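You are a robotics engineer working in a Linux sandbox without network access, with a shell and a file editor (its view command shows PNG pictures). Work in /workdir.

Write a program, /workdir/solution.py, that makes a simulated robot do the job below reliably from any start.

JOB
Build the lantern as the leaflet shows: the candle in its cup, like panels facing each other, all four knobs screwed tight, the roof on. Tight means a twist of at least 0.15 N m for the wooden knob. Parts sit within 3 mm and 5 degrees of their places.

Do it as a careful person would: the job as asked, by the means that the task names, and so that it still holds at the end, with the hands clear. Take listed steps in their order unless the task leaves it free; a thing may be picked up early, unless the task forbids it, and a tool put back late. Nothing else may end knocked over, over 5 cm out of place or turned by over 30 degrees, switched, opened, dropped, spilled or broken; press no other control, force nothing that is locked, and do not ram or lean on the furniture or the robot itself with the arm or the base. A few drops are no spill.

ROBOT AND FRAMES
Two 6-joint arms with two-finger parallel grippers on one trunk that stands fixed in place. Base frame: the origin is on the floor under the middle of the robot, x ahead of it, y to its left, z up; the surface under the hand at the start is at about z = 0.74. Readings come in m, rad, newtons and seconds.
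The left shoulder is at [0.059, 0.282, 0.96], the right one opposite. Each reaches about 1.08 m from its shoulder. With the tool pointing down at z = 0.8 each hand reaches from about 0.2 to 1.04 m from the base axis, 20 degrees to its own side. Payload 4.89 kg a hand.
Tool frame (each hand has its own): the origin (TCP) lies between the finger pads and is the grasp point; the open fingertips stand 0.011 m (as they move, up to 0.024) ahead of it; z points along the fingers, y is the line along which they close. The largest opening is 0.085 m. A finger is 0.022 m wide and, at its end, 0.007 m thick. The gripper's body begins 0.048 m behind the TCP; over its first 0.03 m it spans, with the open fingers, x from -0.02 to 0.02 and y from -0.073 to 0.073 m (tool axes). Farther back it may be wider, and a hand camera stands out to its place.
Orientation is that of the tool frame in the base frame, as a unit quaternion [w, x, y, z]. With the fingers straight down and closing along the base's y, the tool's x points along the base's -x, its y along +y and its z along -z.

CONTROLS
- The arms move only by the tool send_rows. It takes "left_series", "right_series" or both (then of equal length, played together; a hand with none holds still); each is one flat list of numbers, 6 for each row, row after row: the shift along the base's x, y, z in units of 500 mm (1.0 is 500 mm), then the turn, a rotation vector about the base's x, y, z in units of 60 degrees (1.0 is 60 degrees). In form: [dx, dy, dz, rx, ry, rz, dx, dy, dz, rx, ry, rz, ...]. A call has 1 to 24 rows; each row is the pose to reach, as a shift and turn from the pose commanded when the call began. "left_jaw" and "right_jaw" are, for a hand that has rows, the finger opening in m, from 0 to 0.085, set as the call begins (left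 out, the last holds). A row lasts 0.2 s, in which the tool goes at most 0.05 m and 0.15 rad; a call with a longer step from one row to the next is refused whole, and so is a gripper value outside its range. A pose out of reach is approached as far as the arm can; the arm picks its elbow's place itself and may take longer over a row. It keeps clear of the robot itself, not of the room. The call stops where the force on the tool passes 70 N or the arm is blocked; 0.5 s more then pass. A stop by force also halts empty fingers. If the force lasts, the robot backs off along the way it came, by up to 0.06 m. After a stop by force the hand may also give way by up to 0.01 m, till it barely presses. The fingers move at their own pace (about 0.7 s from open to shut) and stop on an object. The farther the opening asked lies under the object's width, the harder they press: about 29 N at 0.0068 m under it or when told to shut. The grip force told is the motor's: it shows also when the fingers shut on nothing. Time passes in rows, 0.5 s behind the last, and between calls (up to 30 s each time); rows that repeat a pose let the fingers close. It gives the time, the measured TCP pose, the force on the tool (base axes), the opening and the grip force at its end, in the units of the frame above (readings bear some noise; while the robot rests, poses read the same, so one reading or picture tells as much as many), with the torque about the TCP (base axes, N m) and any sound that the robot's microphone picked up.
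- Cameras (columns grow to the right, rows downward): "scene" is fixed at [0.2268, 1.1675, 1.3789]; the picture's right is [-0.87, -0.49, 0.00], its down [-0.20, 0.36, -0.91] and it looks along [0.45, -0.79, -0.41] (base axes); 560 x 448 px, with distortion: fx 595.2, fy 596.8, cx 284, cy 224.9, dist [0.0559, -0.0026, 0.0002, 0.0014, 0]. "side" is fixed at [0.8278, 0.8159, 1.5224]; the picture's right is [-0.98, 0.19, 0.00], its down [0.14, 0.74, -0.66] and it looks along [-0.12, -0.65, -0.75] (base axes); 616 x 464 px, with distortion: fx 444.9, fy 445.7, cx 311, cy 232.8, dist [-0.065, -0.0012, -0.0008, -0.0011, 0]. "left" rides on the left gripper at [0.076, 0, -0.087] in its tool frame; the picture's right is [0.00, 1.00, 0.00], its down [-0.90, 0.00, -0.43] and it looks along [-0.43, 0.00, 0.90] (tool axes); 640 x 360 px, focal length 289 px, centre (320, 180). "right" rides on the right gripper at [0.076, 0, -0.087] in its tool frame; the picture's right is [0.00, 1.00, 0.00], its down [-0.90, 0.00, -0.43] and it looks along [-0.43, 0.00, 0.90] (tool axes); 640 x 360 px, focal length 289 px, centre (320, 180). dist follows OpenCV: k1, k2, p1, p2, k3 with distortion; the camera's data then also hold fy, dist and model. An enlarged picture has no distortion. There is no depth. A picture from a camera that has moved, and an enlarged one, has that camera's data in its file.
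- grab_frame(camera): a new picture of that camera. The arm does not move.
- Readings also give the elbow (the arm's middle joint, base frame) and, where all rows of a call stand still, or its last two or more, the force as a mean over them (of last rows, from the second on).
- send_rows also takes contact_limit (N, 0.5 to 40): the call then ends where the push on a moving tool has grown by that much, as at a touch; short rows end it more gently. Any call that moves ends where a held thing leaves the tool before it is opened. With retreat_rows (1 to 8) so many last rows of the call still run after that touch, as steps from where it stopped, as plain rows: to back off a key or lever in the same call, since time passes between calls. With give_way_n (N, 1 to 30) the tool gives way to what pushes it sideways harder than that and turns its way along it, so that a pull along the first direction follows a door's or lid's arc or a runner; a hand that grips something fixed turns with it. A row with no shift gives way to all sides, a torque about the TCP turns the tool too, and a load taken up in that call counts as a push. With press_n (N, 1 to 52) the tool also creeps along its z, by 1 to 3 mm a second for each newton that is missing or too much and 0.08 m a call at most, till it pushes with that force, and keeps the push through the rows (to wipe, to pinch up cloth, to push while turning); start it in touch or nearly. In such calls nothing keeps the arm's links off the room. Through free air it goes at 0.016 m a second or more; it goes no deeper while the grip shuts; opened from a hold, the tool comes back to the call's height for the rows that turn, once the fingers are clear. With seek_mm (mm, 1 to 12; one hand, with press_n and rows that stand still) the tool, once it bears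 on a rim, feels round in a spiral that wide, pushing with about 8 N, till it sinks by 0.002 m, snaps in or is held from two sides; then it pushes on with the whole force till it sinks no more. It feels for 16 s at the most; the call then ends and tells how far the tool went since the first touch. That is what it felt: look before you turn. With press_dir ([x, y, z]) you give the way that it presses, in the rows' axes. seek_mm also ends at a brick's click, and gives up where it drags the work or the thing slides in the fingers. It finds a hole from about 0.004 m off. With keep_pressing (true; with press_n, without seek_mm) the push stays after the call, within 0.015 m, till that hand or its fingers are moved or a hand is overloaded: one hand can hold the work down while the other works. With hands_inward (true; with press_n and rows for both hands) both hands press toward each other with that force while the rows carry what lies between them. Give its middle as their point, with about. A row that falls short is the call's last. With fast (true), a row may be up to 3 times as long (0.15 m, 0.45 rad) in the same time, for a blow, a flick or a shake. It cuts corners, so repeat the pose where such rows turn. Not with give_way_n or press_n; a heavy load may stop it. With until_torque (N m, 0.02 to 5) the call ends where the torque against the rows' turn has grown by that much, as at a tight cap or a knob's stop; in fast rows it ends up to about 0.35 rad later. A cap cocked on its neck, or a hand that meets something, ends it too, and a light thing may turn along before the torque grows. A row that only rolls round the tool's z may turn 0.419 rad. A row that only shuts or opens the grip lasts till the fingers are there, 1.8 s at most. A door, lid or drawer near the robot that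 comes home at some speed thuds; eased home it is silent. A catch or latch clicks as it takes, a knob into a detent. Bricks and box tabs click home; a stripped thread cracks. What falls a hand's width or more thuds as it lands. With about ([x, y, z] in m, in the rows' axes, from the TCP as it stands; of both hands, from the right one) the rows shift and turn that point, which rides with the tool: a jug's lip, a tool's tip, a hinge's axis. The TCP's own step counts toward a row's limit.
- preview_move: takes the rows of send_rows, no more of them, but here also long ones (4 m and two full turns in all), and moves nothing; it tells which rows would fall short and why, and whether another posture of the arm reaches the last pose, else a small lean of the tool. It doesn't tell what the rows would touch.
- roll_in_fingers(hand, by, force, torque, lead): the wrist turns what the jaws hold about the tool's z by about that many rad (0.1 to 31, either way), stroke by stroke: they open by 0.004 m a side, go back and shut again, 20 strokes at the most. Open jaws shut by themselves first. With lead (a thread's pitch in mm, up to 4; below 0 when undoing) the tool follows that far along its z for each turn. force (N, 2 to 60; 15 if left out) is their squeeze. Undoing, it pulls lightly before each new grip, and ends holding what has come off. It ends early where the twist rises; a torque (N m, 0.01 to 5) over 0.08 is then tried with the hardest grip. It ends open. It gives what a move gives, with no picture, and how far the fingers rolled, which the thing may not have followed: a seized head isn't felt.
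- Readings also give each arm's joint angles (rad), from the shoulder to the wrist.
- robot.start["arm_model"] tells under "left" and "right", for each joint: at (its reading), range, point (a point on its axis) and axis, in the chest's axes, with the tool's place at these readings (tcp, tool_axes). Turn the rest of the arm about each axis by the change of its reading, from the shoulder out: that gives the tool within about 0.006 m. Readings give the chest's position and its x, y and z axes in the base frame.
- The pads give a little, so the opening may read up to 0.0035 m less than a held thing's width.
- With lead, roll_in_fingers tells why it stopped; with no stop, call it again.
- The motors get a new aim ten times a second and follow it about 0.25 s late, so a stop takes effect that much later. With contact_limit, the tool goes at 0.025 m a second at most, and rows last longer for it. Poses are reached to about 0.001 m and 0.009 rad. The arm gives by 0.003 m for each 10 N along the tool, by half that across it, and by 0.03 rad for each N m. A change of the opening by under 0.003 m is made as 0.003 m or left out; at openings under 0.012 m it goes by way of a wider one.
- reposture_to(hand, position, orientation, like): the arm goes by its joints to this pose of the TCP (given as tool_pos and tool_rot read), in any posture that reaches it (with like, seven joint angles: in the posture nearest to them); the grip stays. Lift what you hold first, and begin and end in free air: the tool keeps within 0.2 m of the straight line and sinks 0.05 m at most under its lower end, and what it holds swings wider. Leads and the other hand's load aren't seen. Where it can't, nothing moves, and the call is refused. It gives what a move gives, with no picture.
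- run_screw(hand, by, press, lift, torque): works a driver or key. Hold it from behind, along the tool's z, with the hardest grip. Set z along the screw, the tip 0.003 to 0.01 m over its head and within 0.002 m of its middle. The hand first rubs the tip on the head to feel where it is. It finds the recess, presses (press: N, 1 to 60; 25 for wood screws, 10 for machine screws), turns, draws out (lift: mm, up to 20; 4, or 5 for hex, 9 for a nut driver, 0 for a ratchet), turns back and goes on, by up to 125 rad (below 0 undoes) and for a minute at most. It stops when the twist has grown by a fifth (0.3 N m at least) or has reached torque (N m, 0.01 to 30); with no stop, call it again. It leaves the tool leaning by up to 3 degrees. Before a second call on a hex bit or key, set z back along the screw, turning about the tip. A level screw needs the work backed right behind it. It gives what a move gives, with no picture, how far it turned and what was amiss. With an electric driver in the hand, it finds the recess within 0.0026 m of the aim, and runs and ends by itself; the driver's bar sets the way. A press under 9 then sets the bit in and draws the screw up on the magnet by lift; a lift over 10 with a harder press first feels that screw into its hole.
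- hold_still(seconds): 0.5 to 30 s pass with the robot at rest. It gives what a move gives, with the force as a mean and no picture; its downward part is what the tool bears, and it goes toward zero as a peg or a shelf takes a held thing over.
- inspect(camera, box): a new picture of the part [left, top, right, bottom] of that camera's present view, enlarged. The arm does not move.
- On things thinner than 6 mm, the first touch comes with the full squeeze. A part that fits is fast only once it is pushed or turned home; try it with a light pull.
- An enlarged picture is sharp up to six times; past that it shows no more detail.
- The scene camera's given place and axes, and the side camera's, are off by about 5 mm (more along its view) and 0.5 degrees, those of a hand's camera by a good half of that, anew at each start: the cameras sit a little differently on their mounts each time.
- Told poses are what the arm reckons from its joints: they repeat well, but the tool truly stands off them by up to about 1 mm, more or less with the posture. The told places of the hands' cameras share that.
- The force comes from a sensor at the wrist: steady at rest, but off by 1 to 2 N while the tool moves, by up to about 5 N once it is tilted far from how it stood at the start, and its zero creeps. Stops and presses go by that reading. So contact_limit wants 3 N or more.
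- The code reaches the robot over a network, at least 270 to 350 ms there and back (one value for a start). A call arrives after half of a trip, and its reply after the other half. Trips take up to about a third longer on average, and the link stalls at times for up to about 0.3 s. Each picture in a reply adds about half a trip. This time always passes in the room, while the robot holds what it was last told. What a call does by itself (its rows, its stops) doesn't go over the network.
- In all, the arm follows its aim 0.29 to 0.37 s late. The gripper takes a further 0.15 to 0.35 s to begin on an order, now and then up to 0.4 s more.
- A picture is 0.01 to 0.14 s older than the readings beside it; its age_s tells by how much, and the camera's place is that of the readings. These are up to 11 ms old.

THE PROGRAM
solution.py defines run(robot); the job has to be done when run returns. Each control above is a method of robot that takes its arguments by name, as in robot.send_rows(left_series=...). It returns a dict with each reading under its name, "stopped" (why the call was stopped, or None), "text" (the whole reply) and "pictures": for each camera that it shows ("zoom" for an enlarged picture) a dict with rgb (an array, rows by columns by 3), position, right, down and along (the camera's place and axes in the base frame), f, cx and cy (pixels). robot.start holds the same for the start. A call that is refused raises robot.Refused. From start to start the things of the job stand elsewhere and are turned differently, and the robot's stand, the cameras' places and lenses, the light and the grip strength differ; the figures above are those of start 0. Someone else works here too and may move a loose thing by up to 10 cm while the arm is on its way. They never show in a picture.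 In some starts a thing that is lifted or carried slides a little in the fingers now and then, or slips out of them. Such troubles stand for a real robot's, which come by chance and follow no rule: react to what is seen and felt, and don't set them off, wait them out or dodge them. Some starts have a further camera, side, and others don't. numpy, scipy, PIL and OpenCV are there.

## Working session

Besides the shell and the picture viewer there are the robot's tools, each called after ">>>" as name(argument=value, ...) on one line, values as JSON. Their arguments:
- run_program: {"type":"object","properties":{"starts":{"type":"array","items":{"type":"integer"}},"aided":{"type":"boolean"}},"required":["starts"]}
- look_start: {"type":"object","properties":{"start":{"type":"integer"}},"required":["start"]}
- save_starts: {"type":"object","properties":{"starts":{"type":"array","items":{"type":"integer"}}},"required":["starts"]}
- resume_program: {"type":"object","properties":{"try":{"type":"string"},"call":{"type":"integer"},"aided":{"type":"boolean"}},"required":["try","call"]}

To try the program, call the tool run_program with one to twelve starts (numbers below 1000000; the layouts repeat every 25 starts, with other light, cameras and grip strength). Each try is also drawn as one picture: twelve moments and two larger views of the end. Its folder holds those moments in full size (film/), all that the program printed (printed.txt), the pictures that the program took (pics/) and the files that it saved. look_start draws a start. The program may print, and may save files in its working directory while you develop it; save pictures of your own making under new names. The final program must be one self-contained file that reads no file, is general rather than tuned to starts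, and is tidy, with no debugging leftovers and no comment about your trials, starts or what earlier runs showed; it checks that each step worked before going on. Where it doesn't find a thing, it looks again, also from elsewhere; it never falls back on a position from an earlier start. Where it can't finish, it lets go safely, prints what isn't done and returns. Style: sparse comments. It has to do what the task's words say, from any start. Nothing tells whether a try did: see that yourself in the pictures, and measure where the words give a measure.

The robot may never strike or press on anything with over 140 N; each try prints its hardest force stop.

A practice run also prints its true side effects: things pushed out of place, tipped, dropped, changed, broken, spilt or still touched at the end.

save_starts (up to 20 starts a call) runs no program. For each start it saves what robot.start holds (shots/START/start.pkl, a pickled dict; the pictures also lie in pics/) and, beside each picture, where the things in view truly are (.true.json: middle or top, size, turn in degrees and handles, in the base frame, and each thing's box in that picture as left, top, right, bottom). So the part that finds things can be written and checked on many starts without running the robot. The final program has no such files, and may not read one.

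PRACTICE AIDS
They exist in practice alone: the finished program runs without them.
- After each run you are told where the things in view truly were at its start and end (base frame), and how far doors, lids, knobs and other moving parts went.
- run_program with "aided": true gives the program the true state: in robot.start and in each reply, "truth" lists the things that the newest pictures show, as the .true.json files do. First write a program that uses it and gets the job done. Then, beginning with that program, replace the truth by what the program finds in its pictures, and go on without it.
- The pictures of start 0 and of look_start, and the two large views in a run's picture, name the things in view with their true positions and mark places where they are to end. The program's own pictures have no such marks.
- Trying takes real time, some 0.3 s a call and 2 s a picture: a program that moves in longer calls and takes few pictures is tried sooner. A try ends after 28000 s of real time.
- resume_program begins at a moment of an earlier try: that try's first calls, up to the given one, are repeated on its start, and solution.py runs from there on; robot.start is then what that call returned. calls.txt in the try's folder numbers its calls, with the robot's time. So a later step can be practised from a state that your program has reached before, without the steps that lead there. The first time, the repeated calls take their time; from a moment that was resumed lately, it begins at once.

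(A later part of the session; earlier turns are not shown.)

```bash
cd /workdir && ls -la && wc -l src/*.py dev/*.py && cat build.py
```

```text
total 2720
drwxr-xr-x  8 agent agent    4096 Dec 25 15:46 .
drwxr-xr-x 22 root  root     4096 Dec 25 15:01 ..
-rw-r--r--  1 agent agent     690 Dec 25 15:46 build.py
drwxr-xr-x  2 agent agent    4096 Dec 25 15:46 dev
-rw-r--r--  1 agent agent     739 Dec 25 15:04 lay.py
-rw-r--r--  1 agent agent 1322201 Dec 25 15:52 m1.png
-rw-r--r--  1 agent agent 1331477 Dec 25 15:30 m2.png
-rw-r--r--  1 agent agent     521 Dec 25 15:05 mont.py
drwxr-xr-x  2 agent agent    4096 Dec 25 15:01 pics
drwxr-xr-x 11 agent agent    4096 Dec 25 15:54 runs
drwxr-xr-x 27 agent agent    4096 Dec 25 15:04 shots
-rw-r--r--  1 agent agent   76159 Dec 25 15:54 solution.py
drwxr-xr-x  2 agent agent    4096 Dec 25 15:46 src
drwxr-xr-x  3 agent agent    4096 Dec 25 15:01 start0
   227 src/a_geometry.py
   151 src/b_parts.py
   282 src/c_vision.py
    89 src/d_search.py
   153 src/e_arm.py
   240 src/f_plan.py
   348 src/g_job.py
    20 dev/cal.py
    20 dev/cal2.py
    19 dev/common.py
    59 dev/debug.py
   105 dev/dims.py
    39 dev/dims2.py
    17 dev/dims3.py
    34 dev/dims4.py
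    37 dev/ex_lib.py
    20 dev/find.py
    41 dev/kin.py
    46 dev/mock.py
    25 dev/ortho.py
     7 dev/pads.py
    51 dev/shapes0.py
  2030 total
"""build.py [final | state.pkl]"""
import glob,sys,pickle,re,numpy as np
src=''.join(open(f).read() for f in sorted(glob.glob('/workdir/src/*.py')))
arg=sys.argv[1] if len(sys.argv)>1 else ''
if arg=='final':
    src=''.join(l for l in src.splitlines(True) if not l.rstrip().endswith('# dbg'))
else:
    def plain(o):
        if isinstance(o,np.ndarray): return o.tolist()
        if isinstance(o,(list,tuple)): return [plain(x) for x in o]
        if isinstance(o,dict): return {k:plain(v) for k,v in o.items()}
        return o
    src+=open('/workdir/dev/debug.py').read()+'RESUME = %r\n'%(plain(pickle.load(open(arg,'rb'))) if arg else None)
open('/workdir/solution.py','w').write(src)
```

```bash
cd /workdir && cat src/a_geometry.py src/b_parts.py
```

```text
"""Builds the lantern kit: cup, candle, posts, panels, top frame, knobs and roof."""
import collections
import copy
import functools
import itertools

import cv2
import numpy as np
from scipy import ndimage
from scipy.spatial import ConvexHull
from scipy.spatial.transform import Rotation

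MM = 0.001
DEG = np.pi / 180
TABLE = 0.74
HANDS = ("left", "right")
UP = np.array([0.0, 0.0, 1.0])


# ---------------------------------------------------------------- poses

def pose(position=(0, 0, 0), turn=(0, 0, 0)):
    T = np.eye(4)
    T[:3, :3] = Rotation.from_rotvec(turn).as_matrix()
    T[:3, 3] = position
    return T


def shift(x=0.0, y=0.0, z=0.0):
    T = np.eye(4)
    T[:3, 3] = x, y, z
    return T


def turn_about(axis, angle):
    i, j = (axis + 1) % 3, (axis + 2) % 3
    T = np.eye(4)
    T[i, i] = T[j, j] = np.cos(angle)
    T[j, i] = np.sin(angle)
    T[i, j] = -T[j, i]
    return T


def rot_x(angle):
    return turn_about(0, angle)


def rot_y(angle):
    return turn_about(1, angle)


def rot_z(angle):
    return turn_about(2, angle)


def inv(T):
    out = np.eye(4)
    out[:3, :3] = T[:3, :3].T
    out[:3, 3] = -T[:3, :3].T @ T[:3, 3]
    return out


def apply(T, points):
    return np.asarray(points) @ T[:3, :3].T + T[:3, 3]


def offset(A, B):
    """Shift and turn that take A to B, in the axes both are given in."""
    return np.r_[B[:3, 3] - A[:3, 3], Rotation.from_matrix(B[:3, :3] @ A[:3, :3].T).as_rotvec()]


def moved(T, twist):
    out = pose(turn=twist[3:]) @ T
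    out[:3, 3] = T[:3, 3] + twist[:3]
    return out


def raised(T, height):
    return shift(z=height) @ T


def heading(T):
    return np.arctan2(T[1, 0], T[0, 0])


def lean(T):
    return np.arccos(np.clip(T[2, 2], -1, 1))


def wrap(angle, period=2 * np.pi):
    return (angle + period / 2) % period - period / 2


def norm(v):
    return np.linalg.norm(v, axis=-1)


# ---------------------------------------------------------------- shapes

def ring(radius, z, sides=32, at=(0, 0)):
    a = (np.arange(sides) + 0.5) * 2 * np.pi / sides
    return np.c_[at[0] + radius * np.cos(a), at[1] + radius * np.sin(a), np.full(sides, z)]


def square(side, z, at=(0, 0)):
    return ring(side / np.sqrt(2), z, 4, at)


def box(xs, ys, zs):
    return np.array(list(itertools.product(xs, ys, zs)), float)


def loop(points):
    return list(zip(points, np.roll(points, -1, axis=0)))


def facets(*rings):
    """The edges of a faceted body through these rings."""
    return sum((loop(r) for r in rings), []) + [e for a, b in zip(rings, rings[1:]) for e in zip(a, b)]


def quarters(points):
    return [apply(rot_z(k * np.pi / 2), points) for k in range(4)]


class Solid:
    """A convex body, as its bounding planes."""

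    def __init__(self, vertices):
        self.vertices = vertices
        planes = ConvexHull(vertices).equations
        self.planes = planes[np.unique(planes.round(6), axis=0, return_index=True)[1]]
        self.middle = vertices.mean(0)
        self.radius = norm(vertices - self.middle).max()

    def distance(self, points):
        return (points @ self.planes[:, :3].T + self.planes[:, 3]).max(-1)

    def hides(self, eye, points, margin):
        rays = points - eye
        to_middle = self.middle - eye
        near = np.flatnonzero(norm(np.cross(rays, to_middle)) < (self.radius + abs(margin)) * norm(rays))
        hidden = np.zeros(len(points), bool)
        if len(near):
            height = self.planes[:, :3] @ eye + self.planes[:, 3] - margin
            rate = rays[near] @ self.planes[:, :3].T
            rate[np.abs(rate) < 1e-12] = 1e-12
            t = -height / rate
            hidden[near] = np.where(rate < 0, t, 0).max(1).clip(0) < np.where(rate > 0, t, 1).min(1).clip(None, 1)
        return hidden


class Shape:
    """A rigid part, given in mm: convex solids, crisp edges, and upright cones whose outline shows."""

    def __init__(self, solids, edges=(), cones=(), spacing=3.0, period=90):
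        self.solids = [Solid(np.asarray(v, float) * MM) for v in solids]
        self.cones = np.array(cones, float).reshape(-1, 6) * MM
        self.spacing = spacing * MM
        self.period = period * DEG
        self.vertices = np.vstack([s.vertices for s in self.solids])
        self.planes = np.vstack([s.planes for s in self.solids])
        self.first_vertices = np.cumsum([0] + [len(s.vertices) for s in self.solids[:-1]])
        self.first_planes = np.cumsum([0] + [len(s.planes) for s in self.solids[:-1]])
        self.middle = (self.vertices.min(0) + self.vertices.max(0)) / 2
        self.radius = norm(self.vertices - self.middle).max()
        self.height = self.vertices[:, 2].max()
        self.points, self.tangents = self.sample([(np.multiply(a, MM), np.multiply(b, MM)) for a, b in edges])

    def sample(self, edges):
        points, tangents = [np.zeros((0, 3))], [np.zeros((0, 3))]
        for a, b in edges:
            n = max(1, int(norm(b - a) / self.spacing + 0.37))
            points.append(a + np.outer((np.arange(n) + 0.5) / n, b - a))
            tangents.append(np.tile((b - a) / norm(b - a), (n, 1)))
        return np.vstack(points), np.vstack(tangents)

    def hides(self, eye, points, margin):
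        hidden = np.zeros(len(points), bool)
        for solid in self.solids:
            hidden |= solid.hides(eye, points, margin)
        return hidden

    def distance(self, points):
        return np.min([s.distance(points) for s in self.solids], axis=0)

    def separations(self, other, T):
        """How far each solid of the other shape, at pose T, stays beyond a face of each of these."""
        heights = self.planes[:, :3] @ apply(T, other.vertices).T + self.planes[:, 3:]
        return np.maximum.reduceat(np.minimum.reduceat(heights, other.first_vertices, 1), self.first_planes, 0)

    def outline(self, eye):
        """Points and tangents of the edges that are seen from eye (in the shape's frame)."""
        lines = []
        for x, y, r0, z0, r1, z1 in self.cones:
            dx, dy = eye[0] - x, eye[1] - y
            cosine = (r0 + (r1 - r0) * (eye[2] - z0) / (z1 - z0)) / max(np.hypot(dx, dy), 1e-9)
            if abs(cosine) < 1:
                for a in np.arctan2(dy, dx) + np.array([-1, 1]) * np.arccos(cosine):
                    lines.append([np.array([x + r * np.cos(a), y + r * np.sin(a), z]) for r, z in ((r0, z0), (r1, z1))])
        points, tangents = self.sample(lines)
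        points, tangents = np.vstack([self.points, points]), np.vstack([self.tangents, tangents])
        rays = points - eye
        seen = ~self.hides(eye, points, -0.1 * MM) & (norm(np.cross(rays, tangents)) > 0.15 * norm(rays))
        return points[seen], tangents[seen]


def gap(a, A, b, B):
    """A lower bound on the distance between two shapes."""
    T = inv(A) @ B
    rough = norm(apply(T, b.middle) - a.middle) - a.radius - b.radius
    return rough if rough > 0.03 else np.maximum(a.separations(b, T), b.separations(a, inv(T)).T).min()


def lowest(shape, T):
    return (shape.vertices @ T[2, :3]).min() + T[2, 3]


def highest(shape, T):
    return (shape.vertices @ T[2, :3]).max() + T[2, 3]


def line(A, B, step=0.035, turn=0.11):
    """Poses on the straight way from A (left out) to B."""
    twist = offset(A, B)
    count = int(max(norm(twist[:3]) / step, norm(twist[3:]) / turn)) + 1
    return [moved(A, twist * (k + 1) / count) for k in range(count)]


# ---------------------------------------------------------------- the gripper and the kit

def fingertip(opening):
    """How far the fingertips stand ahead of the tool's origin."""
    return np.sqrt(0.0572 ** 2 - (opening / 2 - 0.005) ** 2) - 0.0327


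def finger_solids(opening_mm):
    y, tip = opening_mm / 2, fingertip(opening_mm * MM) / MM
    knuckle = 62 + 8 * (opening_mm / 85) ** 0.5
    finger = [box((-11, 11), (y, y + 7), (tip - 37.5, tip)),
              box((-8, 8), (y + 7, y + 13.5), (tip - 40, tip - 6)),
              np.vstack([box((-14, 14), (y + 3, y + 14), (tip - 39,)), box((-18, 18), (y + 2, y + 34), (tip - 48,)),
                         box((-20, 20), (6, knuckle), (-62 - y / 2, -78 - y / 3))])]
    return finger + [v * [1, -1, 1] for v in finger]


@functools.cache
def fingers(opening_mm):
    return Shape(finger_solids(opening_mm))


@functools.cache
def gripper(opening_mm):
    """Fingers, palm, wrist and camera in the tool frame."""
    palm = np.vstack([box((-20, 20), (-20, 20), (-48,)), box((-20, 20), (-42, 42), (-75, -100))])
    wrist = np.vstack([ring(39, -99, 12), ring(41, -300, 12)])
    camera = np.vstack([box((64, 99), (-13, 13), (-82, -115)), box((36,), (-6, 6), (-115, -128))])
    return Shape(finger_solids(opening_mm) + [palm, wrist, camera, box((-56, -30), (-15, 15), (-82, -121))])


def make_pads():
    """The edges of the wide open finger pads that the hand's own camera sees."""
    a = np.linspace(0, np.pi / 2, 4)
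    corner = np.c_[6.4 + 4.55 * np.cos(a), 0 * a, 5.45 + 4.55 * np.sin(a)]
    rim = np.vstack([(10.95, 0, -27.5), corner, corner[::-1] * [-1, 1, 1], (-10.95, 0, -14)])
    edges = []
    for side in (1, -1):
        face, inner, outer = (rim + [0, side * y, 0] for y in (42.92, 44.64, 49.72))
        edges += loop(face)[4:9] + [inner[:2], outer[:2], (inner[0], outer[0]), (inner[2], outer[2])]
    return Shape([box((-20, 20), (-20, 20), (-200, -160))], edges, spacing=1.2)


PADS = make_pads()

RODS = square(108.2, 0)[:, :2]
BOARD, ROD_TOP, POST_LENGTH, PANEL_HEIGHT, FRAME_HEIGHT = 24.0, 150.0, 110.0, 105.0, 12.0


def make_base():
    solids = [box((-80, 80), (-80, 80), (0, 5)), box((-78, 78), (-78, 78), (5, BOARD))]
    edges = facets(square(156, 5), square(156, BOARD)) + loop(square(160, 0)) + loop(ring(26.7, BOARD))
    cones = []
    for at in RODS:
        solids.append(np.vstack([ring(2.75, BOARD, 12, at), ring(2.75, ROD_TOP, 12, at)]))
        edges += loop(square(25.3, BOARD, at)) + loop(ring(2.1, ROD_TOP, 12, at)) + loop(ring(3.1, 142.5, 12, at))
        cones += [(*at, 2.75, BOARD, 2.75, 142.5), (*at, 3.1, 142.5, 3.1, 148.5)]
    return Shape(solids, edges, cones, spacing=4)


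def make_cup():
    edges = loop(ring(26, 0)) + loop(ring(26, 18)) + loop(ring(23.2, 18))
    return Shape([np.vstack([ring(26, 0), ring(26, 18)])], edges, [(0, 0, 26, 0, 26, 18)], period=0)


def make_candle():
    solids = [np.vstack([ring(21, 0), ring(21, 58), ring(20, 59.2)]), np.vstack([ring(3, 59, 8), ring(1, 76, 8)])]
    return Shape(solids, loop(ring(21, 0)) + loop(ring(20, 59.2)), [(0, 0, 21, 0, 21, 58), (0, 0, 3.5, 66, 0.8, 76)],
                 period=0)


def make_post():
    section = np.vstack(quarters([(12, -3.6, 0), (7, -3.6, 0), (7, 3.6, 0), (12, 3.6, 0), (12, 12, 0)]))
    solids = [box((-7, 7), (-7, 7), (0, POST_LENGTH))] + quarters(box((3.6, 12), (3.6, 12), (0, POST_LENGTH)))
    bores = loop(ring(3.67, 0, 16)) + loop(ring(3.67, POST_LENGTH, 16))
    return Shape(solids, facets(section, section + [0, 0, POST_LENGTH]) + bores, spacing=2.5)


def make_panel():
    half = np.array([(44.2, 0, 0), (46.5, 0, 2.3), (46.5, 0, PANEL_HEIGHT - 2.3), (44.2, 0, PANEL_HEIGHT)])
    faces = [np.vstack([half, half[::-1] * [-1, 1, 1]]) + [0, y, 0] for y in (-3, 3)]
    return Shape([np.vstack(faces)], facets(*faces), spacing=4, period=180)


def make_frame():
    edges = facets(square(150, 0), square(150, FRAME_HEIGHT)) + facets(square(60.5, 0), square(60.5, FRAME_HEIGHT))
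    edges += sum((loop(ring(3.8, FRAME_HEIGHT, 12, at)) for at in RODS), [])
    return Shape(quarters(box((30.25, 75), (-75, 75), (0, FRAME_HEIGHT))), edges, spacing=4)


def make_knob():
    rings = [ring(r, z, 8) for r, z in ((9.2, 0), (13.55, 4.4), (13.55, 19), (7, 26))]
    return Shape([np.vstack(rings)], facets(*rings), spacing=2, period=45)


def make_roof():
    rings = [square(76, 5), square(76, 7), square(20, 38)]
    solids = [np.vstack(rings), np.vstack([ring(8, 38, 16), ring(8, 62, 16)]), box((-29, 29), (-29, 29), (0, 5))]
    return Shape(solids, facets(*rings) + loop(ring(8, 38, 16)), [(0, 0, 8, 38, 8, 60)])


def make_rack():
    rings = [box((-84.5,), (-56, 56), (z,)).tolist() + box((84.5,), (56, -56), (z,)).tolist() for z in (0, 24)]
    rings = np.array(rings)
    return Shape([np.vstack(rings), box((-107, 107), (-12, 12), (0, 6))], facets(*rings), spacing=4, period=180)


def make_leaflet():
    sheet = np.array([(-74, -210, 0), (-74, 210, 0), (74, 210, 257), (74, -210, 257)])
    return Shape([np.vstack([sheet, sheet[2:] * [1, 1, 0]])], loop(sheet), spacing=8, period=360)


class Kind:
    """A sort of thing. Its colour is given against the table's; its sites are poses whose y the jaws close along."""

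    def __init__(self, name, shape, colour, count=1, width=0.0, sites=(), bites=(), tipped=()):
        self.name, self.shape, self.colour, self.count, self.width = name, shape, np.array(colour), count, width * MM
        self.turns = np.array([rot_z(a) for a in np.arange(0, 6.28, shape.period or 15 * DEG)])
        self.rests = [(np.eye(4), shape.period)] + [(self.resting(T), 2 * np.pi) for T in tipped]
        grasps, costs = [], []
        for turn, (rank, site), flip, tilt, (shallow, bite) in itertools.product(
                self.turns, enumerate(sites), (0, np.pi), np.arange(48) * 7.5 * DEG, enumerate(bites)):
            grasps.append(turn @ site @ rot_y(tilt) @ rot_z(flip) @ shift(z=bite * MM - fingertip(self.width)))
            costs.append(0.1 * rank + 0.3 * shallow)
        single = np.unique(np.round(grasps, 4) + 0.0, axis=0, return_index=True)[1]
        self.grasps, self.costs = np.array(grasps)[single], np.array(costs)[single]

    def resting(self, T):
        x, y, _ = apply(T, self.shape.middle)
        return shift(-x, -y, -lowest(self.shape, T)) @ T


def site(x=0.0, y=0.0, z=0.0):
    return shift(x * MM, y * MM, z * MM)


LEAFLET = Kind("leaflet", make_leaflet(), (0.0, -0.13, -0.02))
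RACK = Kind("rack", make_rack(), (-0.48, 0.2, 0.03))
BASE = Kind("base", make_base(), (-0.79, 0.17, -0.04), 1, 5.5, [rot_z(45 * DEG) @ site(y=76.5, z=128)], [18])
CUP = Kind("cup", make_cup(), (-0.35, -0.2, -0.03), 1, 52, [site(z=10)], [4.5, 2, -0.5])
CANDLE = Kind("candle", make_candle(), (0.04, 0.03, 0.01), 1, 42, [site(z=42)], [13, 6])
POST = Kind("post", make_post(), (-0.19, -0.07, -0.02), 4, 24, [site(z=94)], [14, 7])
ARCHED, CROSSED = (Kind(name, make_panel(), colour, 2, 6, [site(x, 0, 96) for x in (0, 18, -18)], [12, 6])
                   for name, colour in (("arched panel", (-1.1, -0.1, -0.03)), ("crossed panel", (-0.68, -0.03, 0.12))))
FRAME = Kind("top frame", make_frame(), (-0.65, 0.2, -0.04), 1, 44.75, [site(x, 52.6, 6) for x in (0, 10, -10)],
             [4.4, 3, 1.5, 0, -1.5])
KNOB = Kind("knob", make_knob(), (-0.06, 0.2, 0.03), 4, 25, [site(z=12)], [8.5, 5, 2])
ROOF = Kind("roof", make_roof(), (-0.2, -0.17, -0.03), 1, 16, [site(z=51)], [11, 7, 4])
SLOTS = [site(x, 0, 6) @ rot_z(np.pi / 2) for x in (-63, -21, 21, 63)]
```

```bash
cd /workdir && cat src/c_vision.py src/d_search.py
```

```text
# ---------------------------------------------------------------- pictures and model fitting

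CAMERA_PITCH = 25.48 * DEG
MOUNT = shift(0.0763, 0, -0.0872) @ rot_y(-CAMERA_PITCH) @ rot_z(np.pi / 2)
MOUNT_SPREAD = np.array([3 * MM] * 3 + [0.3 * DEG] * 3)
RESTING = np.array([0.02, 0.02, 0.001, 0.002, 0.002, 0.3])


class View:
    """A hand camera's picture, with the tool's pose and the camera's true place on the tool."""

    def __init__(self, picture, mount, opening):
        told = np.eye(4)
        told[:3, :3] = Rotation.from_matrix(np.c_[picture["right"], picture["down"], picture["along"]]).as_matrix()
        told[:3, 3] = picture["position"]
        self.tool = told @ inv(MOUNT)
        self.mount = mount
        self.fingers = fingers(round(max(opening, 0) / MM))
        self.f = picture["f"]
        self.centre = np.array([picture["cx"], picture["cy"]]) - 0.5
        self.rgb = np.asarray(picture["rgb"])
        self.size = np.array(self.rgb.shape[1::-1])
        self.image = cv2.GaussianBlur(self.rgb.astype(np.float32), (0, 0), 0.8)
        self.edges, self.noise = self.find_edges()
        self.fields = {}

    @property
    def camera(self):
        return self.tool @ self.mount

    def in_tool(self):
        """The same picture, with the tool's frame for the world."""
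        view = copy.copy(self)
        view.tool = np.eye(4)
        return view

    def project(self, points):
        q = apply(inv(self.camera), points)
        return q[..., :2] / np.maximum(q[..., 2:], 1e-4) * self.f + self.centre

    def scale(self, point):
        """Pixels to the metre at this point."""
        return self.f / max(apply(inv(self.camera), point)[2], 0.02)

    def shows(self, pixels, border=3):
        return (pixels > border).all(-1) & (pixels < self.size - 1 - border).all(-1)

    def read(self, image, pixels):
        grid = pixels.reshape(len(pixels), -1, 2).astype(np.float32)
        out = np.vstack([cv2.remap(image, grid[k:k + 30000], None, cv2.INTER_LINEAR, borderMode=cv2.BORDER_REPLICATE)
                         for k in range(0, len(grid), 30000)])
        return out.reshape(pixels.shape[:-1] + image.shape[2:])

    def find_edges(self):
        """Thin edges as unit vectors of twice their normal's angle, and the noise in the gradient."""
        gx, gy = (cv2.Sobel(self.image, cv2.CV_32F, *d, scale=1 / 8) for d in ((1, 0), (0, 1)))
        double = np.dstack([(gx * gx - gy * gy).sum(2), 2 * (gx * gy).sum(2)])
        power = norm(double) + 1e-6
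        noise = max(1.0, 3 * float(np.sqrt(np.quantile(power[::4, ::4], 0.3))))
        angle = np.arctan2(double[..., 1], double[..., 0]) / 2
        x, y = np.meshgrid(*(np.arange(n, dtype=np.float32) for n in self.size))
        ridge = np.ones(power.shape, bool)
        for s in (-1, 1):
            ridge &= power >= cv2.remap(power, x + s * np.cos(angle), y + s * np.sin(angle), cv2.INTER_LINEAR)
        return double * (ridge / (power + 4 * noise ** 2))[..., None], noise

    def free_of_gripper(self):
        free = np.ones(self.rgb.shape[:2], np.uint8)
        for solid in self.fingers.solids:
            corners = self.project(apply(self.tool, solid.vertices)).clip(-2e4, 2e4)
            cv2.fillConvexPoly(free, cv2.convexHull(corners.astype(np.int32)), 0)
        return cv2.erode(free, np.ones((2 * int(self.f / 100) + 1,) * 2, np.uint8))

    def colours(self):
        return np.log(cv2.GaussianBlur(self.image, (0, 0), 0.8) + 12)

    def bare(self):
        """The pixels that show empty table top, and the table's colour."""
        slope = np.sqrt(sum(cv2.Sobel(self.colours, cv2.CV_32F, *d, scale=1 / 8) ** 2 for d in ((1, 0), (0, 1))).mean(2))
        smooth = (slope < max(0.012, 4 * np.quantile(slope[::4, ::4], 0.1))) * self.free_of_gripper
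        count, labels, stats, _ = cv2.connectedComponentsWithStats(cv2.erode(smooth, np.ones((3, 3))), connectivity=4)
        pixels = self.project(grid(0.5, 0.01) * [0.4, 1, 1] + [0.85, 0, TABLE])
        x, y = pixels[self.shows(pixels)].astype(int).T
        votes = np.bincount(labels[y, x], minlength=count) * (np.arange(count) > 0)
        table = np.median(self.colours[labels == votes.argmax()], axis=0)
        bare = np.zeros(count, np.uint8)
        for label in np.flatnonzero((stats[:, 4] > 1500) & (votes > 0)):
            bare[label] = np.std(np.median(self.colours[labels == label], axis=0) - table) < 0.02
        return bare[labels], table

    def lookup(self, mask, points):
        pixels = self.project(points)
        x, y = np.moveaxis(np.round(pixels).clip(0, self.size - 1).astype(int), -1, 0)
        return self.shows(pixels) & (mask[y, x] > 0)

    def field(self, blur, masked):
        """Edges spread over some pixels; the third channel tells where the picture counts."""
        blur = 2 ** (np.round(2 * np.log2(max(blur, 0.8))) / 2)
        if (blur, masked) not in self.fields:
            free = self.free_of_gripper.astype(np.float32) if masked else np.ones(self.rgb.shape[:2], np.float32)
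            free[[0, -1]] = free[:, [0, -1]] = 0
            spread = cv2.GaussianBlur(self.edges * free[..., None], (0, 0), blur) * float(2.5 * blur)
            self.fields[blur, masked] = np.dstack([spread * (free / np.maximum(norm(spread), 1))[..., None], free])
        return self.fields[blur, masked]

    def normals(self, points, tangents):
        along = self.project(points + 1e-4 * tangents) - self.project(points)
        return along[:, ::-1] * [1, -1] / np.maximum(norm(along), 1e-9)[:, None]

    def nearest_edges(self, pixels, normals, reach):
        """Distance along each normal to the best edge, and how clear that edge is (0 to 1)."""
        steps = np.arange(-2 * np.ceil(reach) - 3, 2 * np.ceil(reach) + 4) / 2
        tangents = normals[:, ::-1] * [1, -1]
        grid = (pixels[:, None, None] + steps[:, None, None] * normals[:, None, None]
                + np.arange(-2, 3)[:, None] * tangents[:, None, None])
        profile = self.read(self.image, grid).mean(2)
        slope = norm(profile[:, 2:] - profile[:, :-2])
        before, here, after = slope[:, :-2], slope[:, 1:-1], slope[:, 2:]
        steps = steps[2:-2]
        merit = (here >= after) * (here > before) * here / (here + 6 * self.noise) * np.exp(-(steps / reach) ** 2)
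        best = np.arange(len(pixels)), merit.argmax(1)
        before, here, after = before[best], here[best], after[best]
        distance = steps[best[1]] + 0.25 * ((before - after) / np.minimum(before - 2 * here + after, -1e-6)).clip(-1, 1)
        return distance, (merit[best] > 0) * here ** 2 / (here ** 2 + (1.5 * self.noise) ** 2)


def visible_outline(view, shape, T, others):
    eye = view.camera[:3, 3]
    points, tangents = shape.outline(apply(inv(T), eye))
    world = apply(T, points)
    seen = view.shows(view.project(world)) if len(points) else np.zeros(0, bool)
    for other, P in others + ([] if shape is PADS else [(view.fingers, view.tool)]):
        if seen.any():
            back = inv(P)
            seen[seen] = ~other.hides(apply(back, eye), apply(back, world[seen]), 0.7 * MM)
    return points[seen], tangents[seen]


def edge_support(view, points, tangents, shifts, blur, masked):
    """Summed edge response, and the number of points that count, for each shift of an outline."""
    field = view.field(blur, masked)
    nx, ny = view.normals(points + shifts.mean(0), tangents).T
    back = inv(view.camera)
    a, b = apply(back, points).astype(np.float32), (shifts @ back[:3, :3].T).astype(np.float32)
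    zoom = np.float32(view.f) / np.maximum(a[:, 2] + b[:, 2:], np.float32(0.01))
    u, v = ((a[:, k] + b[:, k:k + 1]) * zoom + np.float32(view.centre[k]) for k in (0, 1))
    found = cv2.remap(field, u, v, cv2.INTER_LINEAR)
    return found[..., 0] @ (nx * nx - ny * ny) + found[..., 1] @ (2 * nx * ny), found[..., 2].sum(1)


def best_guess(views, shape, guesses, shifts, step, others, masked=True):
    """Of all the guessed poses, each under all the shifts, the one that most edges agree with, and its merit."""
    best, most = guesses[0], -np.inf
    for T in guesses:
        support, count = np.zeros(len(shifts)), np.zeros(len(shifts))
        for view in views:
            points, tangents = visible_outline(view, shape, T, others)
            if len(points) > 4:
                thin = slice(None, None, 1 + len(points) // 300)
                s, n = edge_support(view, apply(T, points[thin]), tangents[thin] @ T[:3, :3].T, shifts,
                                    0.6 * step * view.scale(apply(T, shape.middle)), masked)
                support += s
                count += n
        merit = support / np.maximum(count, max(0.7 * count.max(), 0.2 * min(len(shape.points), 300) * len(views)))
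        if merit.max() > most:
            best, most = shift(*shifts[merit.argmax()]) @ T, merit.max()
    return best, most


def grid(reach, step, a=(1, 0, 0), b=(0, 1, 0)):
    ticks = np.arange(-round(reach / step), round(reach / step) + 1) * step
    return (ticks[:, None, None] * np.asarray(a) + ticks[:, None] * np.asarray(b)).reshape(-1, 3)


class Matches:
    """Edge points of a shape, each with the line in the picture that it was found on."""

    def __init__(self, view, shape, T, others, reach):
        self.view = view
        self.points, tangents = visible_outline(view, shape, T, others)
        if not len(self.points):
            return
        world = apply(T, self.points)
        pixels = view.project(world)
        self.normals = view.normals(world, tangents @ T[:3, :3].T)
        reach = max(2.0, reach * view.scale(world.mean(0)))
        distance, self.clear = view.nearest_edges(pixels, self.normals, reach)
        self.lines = (pixels * self.normals).sum(1) + distance
        self.width = reach / 2

    def equations(self, T):
        """Residuals (pixels), their weights, and their change with the point's place."""
        camera = self.view.camera
        world = apply(T, self.points)
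        q = apply(inv(camera), world)
        residual = self.lines - (self.view.project(world) * self.normals).sum(1)
        slope = np.c_[self.normals, -(self.normals * q[:, :2]).sum(1) / q[:, 2]] * self.view.f / q[:, 2:]
        return residual, self.clear / (1 + (residual / self.width) ** 2) ** 2, slope @ camera[:3, :3].T, world


class Fit:
    """A shape's pose, fitted to the edges in some views; quality is the share of its edges found."""

    def __init__(self, views, shape, T, spread=RESTING, others=(), reach=1.5 * MM, prior=None, axes=None):
        prior = T if prior is None else prior
        axes = np.kron(np.eye(2), np.eye(3) if axes is None else axes)
        stiffness = axes @ np.diag(spread ** -2.0) @ axes.T
        self.pose, self.quality, self.count = T, 0.0, 0
        for share in (1, 0.7, 0.45, 0.3, 0.2):
            self.matches = [m for m in (Matches(v, shape, self.pose, list(others), share * reach) for v in views)
                            if len(m.points)]
            if not self.matches:
                return
            for _ in range(3):
                A, b = stiffness.copy(), stiffness @ offset(self.pose, prior)
                for match in self.matches:
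                    residual, weight, slope, world = match.equations(self.pose)
                    J = np.c_[slope, np.cross(world - self.pose[:3, 3], slope)]
                    A += J.T @ (J * weight[:, None]) / 2
                    b += J.T @ (weight * residual) / 2
                self.pose = moved(self.pose, np.linalg.solve(A, b))
        for match in self.matches:
            match.trust = match.equations(self.pose)[1]
        weights = np.concatenate([m.trust for m in self.matches])
        self.quality, self.count = weights.mean(), len(weights)


def locate(views, shape, T, reach, swing, others=(), spread=RESTING):
    """Fits a shape that lies within reach (m) and swing (rad) of pose T, at that height."""
    others = list(others)
    step = max(reach / 14, 0.6 * MM, 0.8 / max(v.scale(T[:3, 3]) for v in views))
    while True:
        width = max(norm(shape.vertices[:, :2]).max(), shape.radius * np.sin(lean(T)))
        turns = round(swing * width / step / 1.5)
        guesses = [moved(T, [0, 0, 0, 0, 0, a]) for a in np.arange(-turns, turns + 1) * swing / max(turns, 1)]
        T = best_guess(views, shape, guesses, grid(reach, step), step, others)[0]
        if step <= 1.5 * MM:
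            return Fit(views, shape, T, spread, others, 1.5 * step + 0.5 * MM)
        reach, swing, step = 2 * step, min(swing, 3 * step / width), max(step / 3, 1.2 * MM)


def calibrate(mount, groups):
    """Corrects a camera's mount (in place) from groups of fits; each group saw one thing at rest."""
    poses = [fits[0].pose for fits, _, _ in groups]
    size = 6 + 6 * len(groups)
    for width in (30, 10, 4, 2, 1.5, 1.5):
        A, b = np.zeros((size, size)), np.zeros(size)
        A[:6, :6] = np.diag(MOUNT_SPREAD ** -2.0)
        b[:6] = A[:6, :6] @ offset(mount, MOUNT)
        for k, (fits, prior, spread) in enumerate(groups):
            own = np.arange(6 + 6 * k, 12 + 6 * k)
            A[own, own] = spread ** -2.0
            b[own] = spread ** -2.0 * offset(poses[k], prior)
            both = np.r_[0:6, own]
            for fit in fits:
                for match in fit.matches:
                    residual, _, slope, world = match.equations(poses[k])
                    weight = match.trust / (1 + (residual / width) ** 2) * 30 / max(match.trust.sum(), 30)
                    tool, eye = match.view.tool[:3, :3], match.view.camera[:3, 3]
                    J = np.c_[-slope @ tool, -np.cross(world - eye, slope) @ tool,
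                              slope, np.cross(world - poses[k][:3, 3], slope)]
                    A[np.ix_(both, both)] += J.T @ (J * weight[:, None])
                    b[both] += J.T @ (weight * residual)
        change = np.linalg.solve(A, b)
        mount[:] = moved(mount, change[:6])
        poses = [moved(T, change[6 + 6 * k:12 + 6 * k]) for k, T in enumerate(poses)]
    return poses


def fit_pads(views):
    """Finds the open pads in the hand's own pictures, as a group for calibrate."""
    views = [v.in_tool() for v in views]
    spread = np.array([3 * MM] * 3 + [0.3 * DEG] * 3)
    guesses = [best_guess(views, PADS, [shift(z=z)], grid(13 * MM, 0.6 * MM), 0.6 * MM, [], masked=False)[0]
               for z in np.arange(-12, 13, 1.5) * MM]
    best = max((Fit(views, PADS, T, spread, reach=0.8 * MM) for T in guesses), key=lambda fit: fit.quality)
    return [Fit(views, PADS, best.pose, spread, reach=0.6 * MM)], np.eye(4), np.array([0.1 * MM] * 3 + [0.002] * 3)


# ---------------------------------------------------------------- finding things

CELL = 3 * MM
CELLS = np.dstack(np.meshgrid(np.arange(0.45, 1.35, CELL), np.arange(-0.9, 0.9, CELL), [TABLE], indexing="ij"))
TINT_AXES = np.array([[1, 1, 1], [3, 0, -3], [-1.5, 3, -1.5]]) / 3
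TINT_SPREAD = np.array([0.35, 0.07, 0.04])


def likeness(view, kind, colours):
    return np.exp(-0.5 * norm(((colours - view.bare[1]) @ TINT_AXES.T - kind.colour) / TINT_SPREAD) ** 2)


def colour_match(views, kind, T, others):
    """How well the colour inside a shape's outline suits its kind (0 to 1)."""
    shares = []
    for view in views:
        points = visible_outline(view, kind.shape, T, others)[0]
        if len(points) > 10:
            pixels = view.project(apply(T, kind.shape.middle + 0.8 * (points - kind.shape.middle)))
            shares.append(likeness(view, kind, np.median(view.read(view.colours, pixels), axis=0)))
    return np.median(shares) if shares else 0.0


def footprint(shape, T):
    """The bounding lines of a shape's shadow on the table."""
    return ConvexHull(apply(T, shape.vertices)[:, :2]).equations


def outside(lines, points):
    return (points[..., :2] @ lines[:, :2].T + lines[:, 2]).max(-1)


def clear_views(views, point, others, most=5):
    """The nearest views in which nothing hides this point."""
    point = np.array([point])
    views = [v for v in views if v.lookup(v.free_of_gripper, point)[0] and not any(
        shape.hides(apply(inv(T), v.camera[:3, 3]), apply(inv(T), point), 0)[0] for shape, T in others)]
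    return sorted(views, key=lambda v: -v.scale(point[0]))[:most]


class Survey:
    """Views of the whole table, and where in them it is bare."""

    def __init__(self, views):
        self.views = views
        bare = sum(v.lookup(v.bare[0], CELLS).astype(int) for v in views)
        rows, columns = (np.flatnonzero((bare >= 2).sum(axis) > 0.15 / CELL) for axis in (1, 0))
        self.corners = CELLS[rows[0], columns[0], :2] - 4 * MM, CELLS[rows[-1], columns[-1], :2] + 4 * MM
        self.room = ndimage.distance_transform_edt(bare == 0) * CELL
        self.room[((CELLS[..., :2] < self.corners[0]) | (CELLS[..., :2] > self.corners[1])).any(-1)] = 0

    def spots(self, kind, rest, stride, others):
        """The cells where a thing may lie: not bare, not taken by another, and of its colour."""
        inner = -footprint(kind.shape, rest)[:, 2].max()
        spots = CELLS[::stride, ::stride][self.room[::stride, ::stride] > 0.8 * inner]
        for other in others:
            spots = spots[outside(footprint(*other), spots) > 0.5 * inner]
        if len(spots) and stride == 1:
            middles = spots + apply(rest, kind.shape.middle)
            suits = [likeness(v, kind, v.read(v.colours, v.project(middles))) * v.lookup(v.free_of_gripper, middles)
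                     for v in self.views]
            spots = spots[np.sort(suits, axis=0)[-2] > 0.3]
        return spots

    def search(self, kind, rests, others, tries):
        """The best fits of a kind in any of these resting poses; each has a score from edges and colour."""
        shape, guesses = kind.shape, []
        for rest, period in rests:
            width = norm(apply(rest, shape.vertices)[:, :2]).max()
            stride = 1 + (width > 0.08) + (width > 0.2)
            spots = self.spots(kind, rest, stride, others)
            tiles = np.floor(spots[:, :2] / (0.04 * stride)) @ [1000, 1]
            turns = np.linspace(0, period, 1 + int(period * width / (1.6 * stride * CELL)), endpoint=False)
            for tile in np.unique(tiles):
                middle = spots[tiles == tile].mean(0)
                near = clear_views(self.views, middle + apply(rest, shape.middle), others)
                if len(near) > 1:
                    poses = [shift(*middle) @ rot_z(turn) @ rest for turn in turns]
                    T, merit = best_guess(near, shape, poses, spots[tiles == tile] - middle, stride * CELL, others)
                    guesses.append((merit * np.sqrt(colour_match(near, kind, T, others)), T, near,
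                                    1.5 * stride * CELL / width * (period > 0)))
        fits = []
        for _, T, near, swing in sorted(guesses, key=lambda guess: -guess[0])[:tries]:
            fits.append(locate(near, shape, T, 4 * MM, swing, others))
            fits[-1].score = (fits[-1].quality * min(1, fits[-1].count / (0.6 * len(shape.points)))
                              * np.sqrt(colour_match(near, kind, fits[-1].pose, others)))
        return sorted(fits, key=lambda fit: -fit.score)
```

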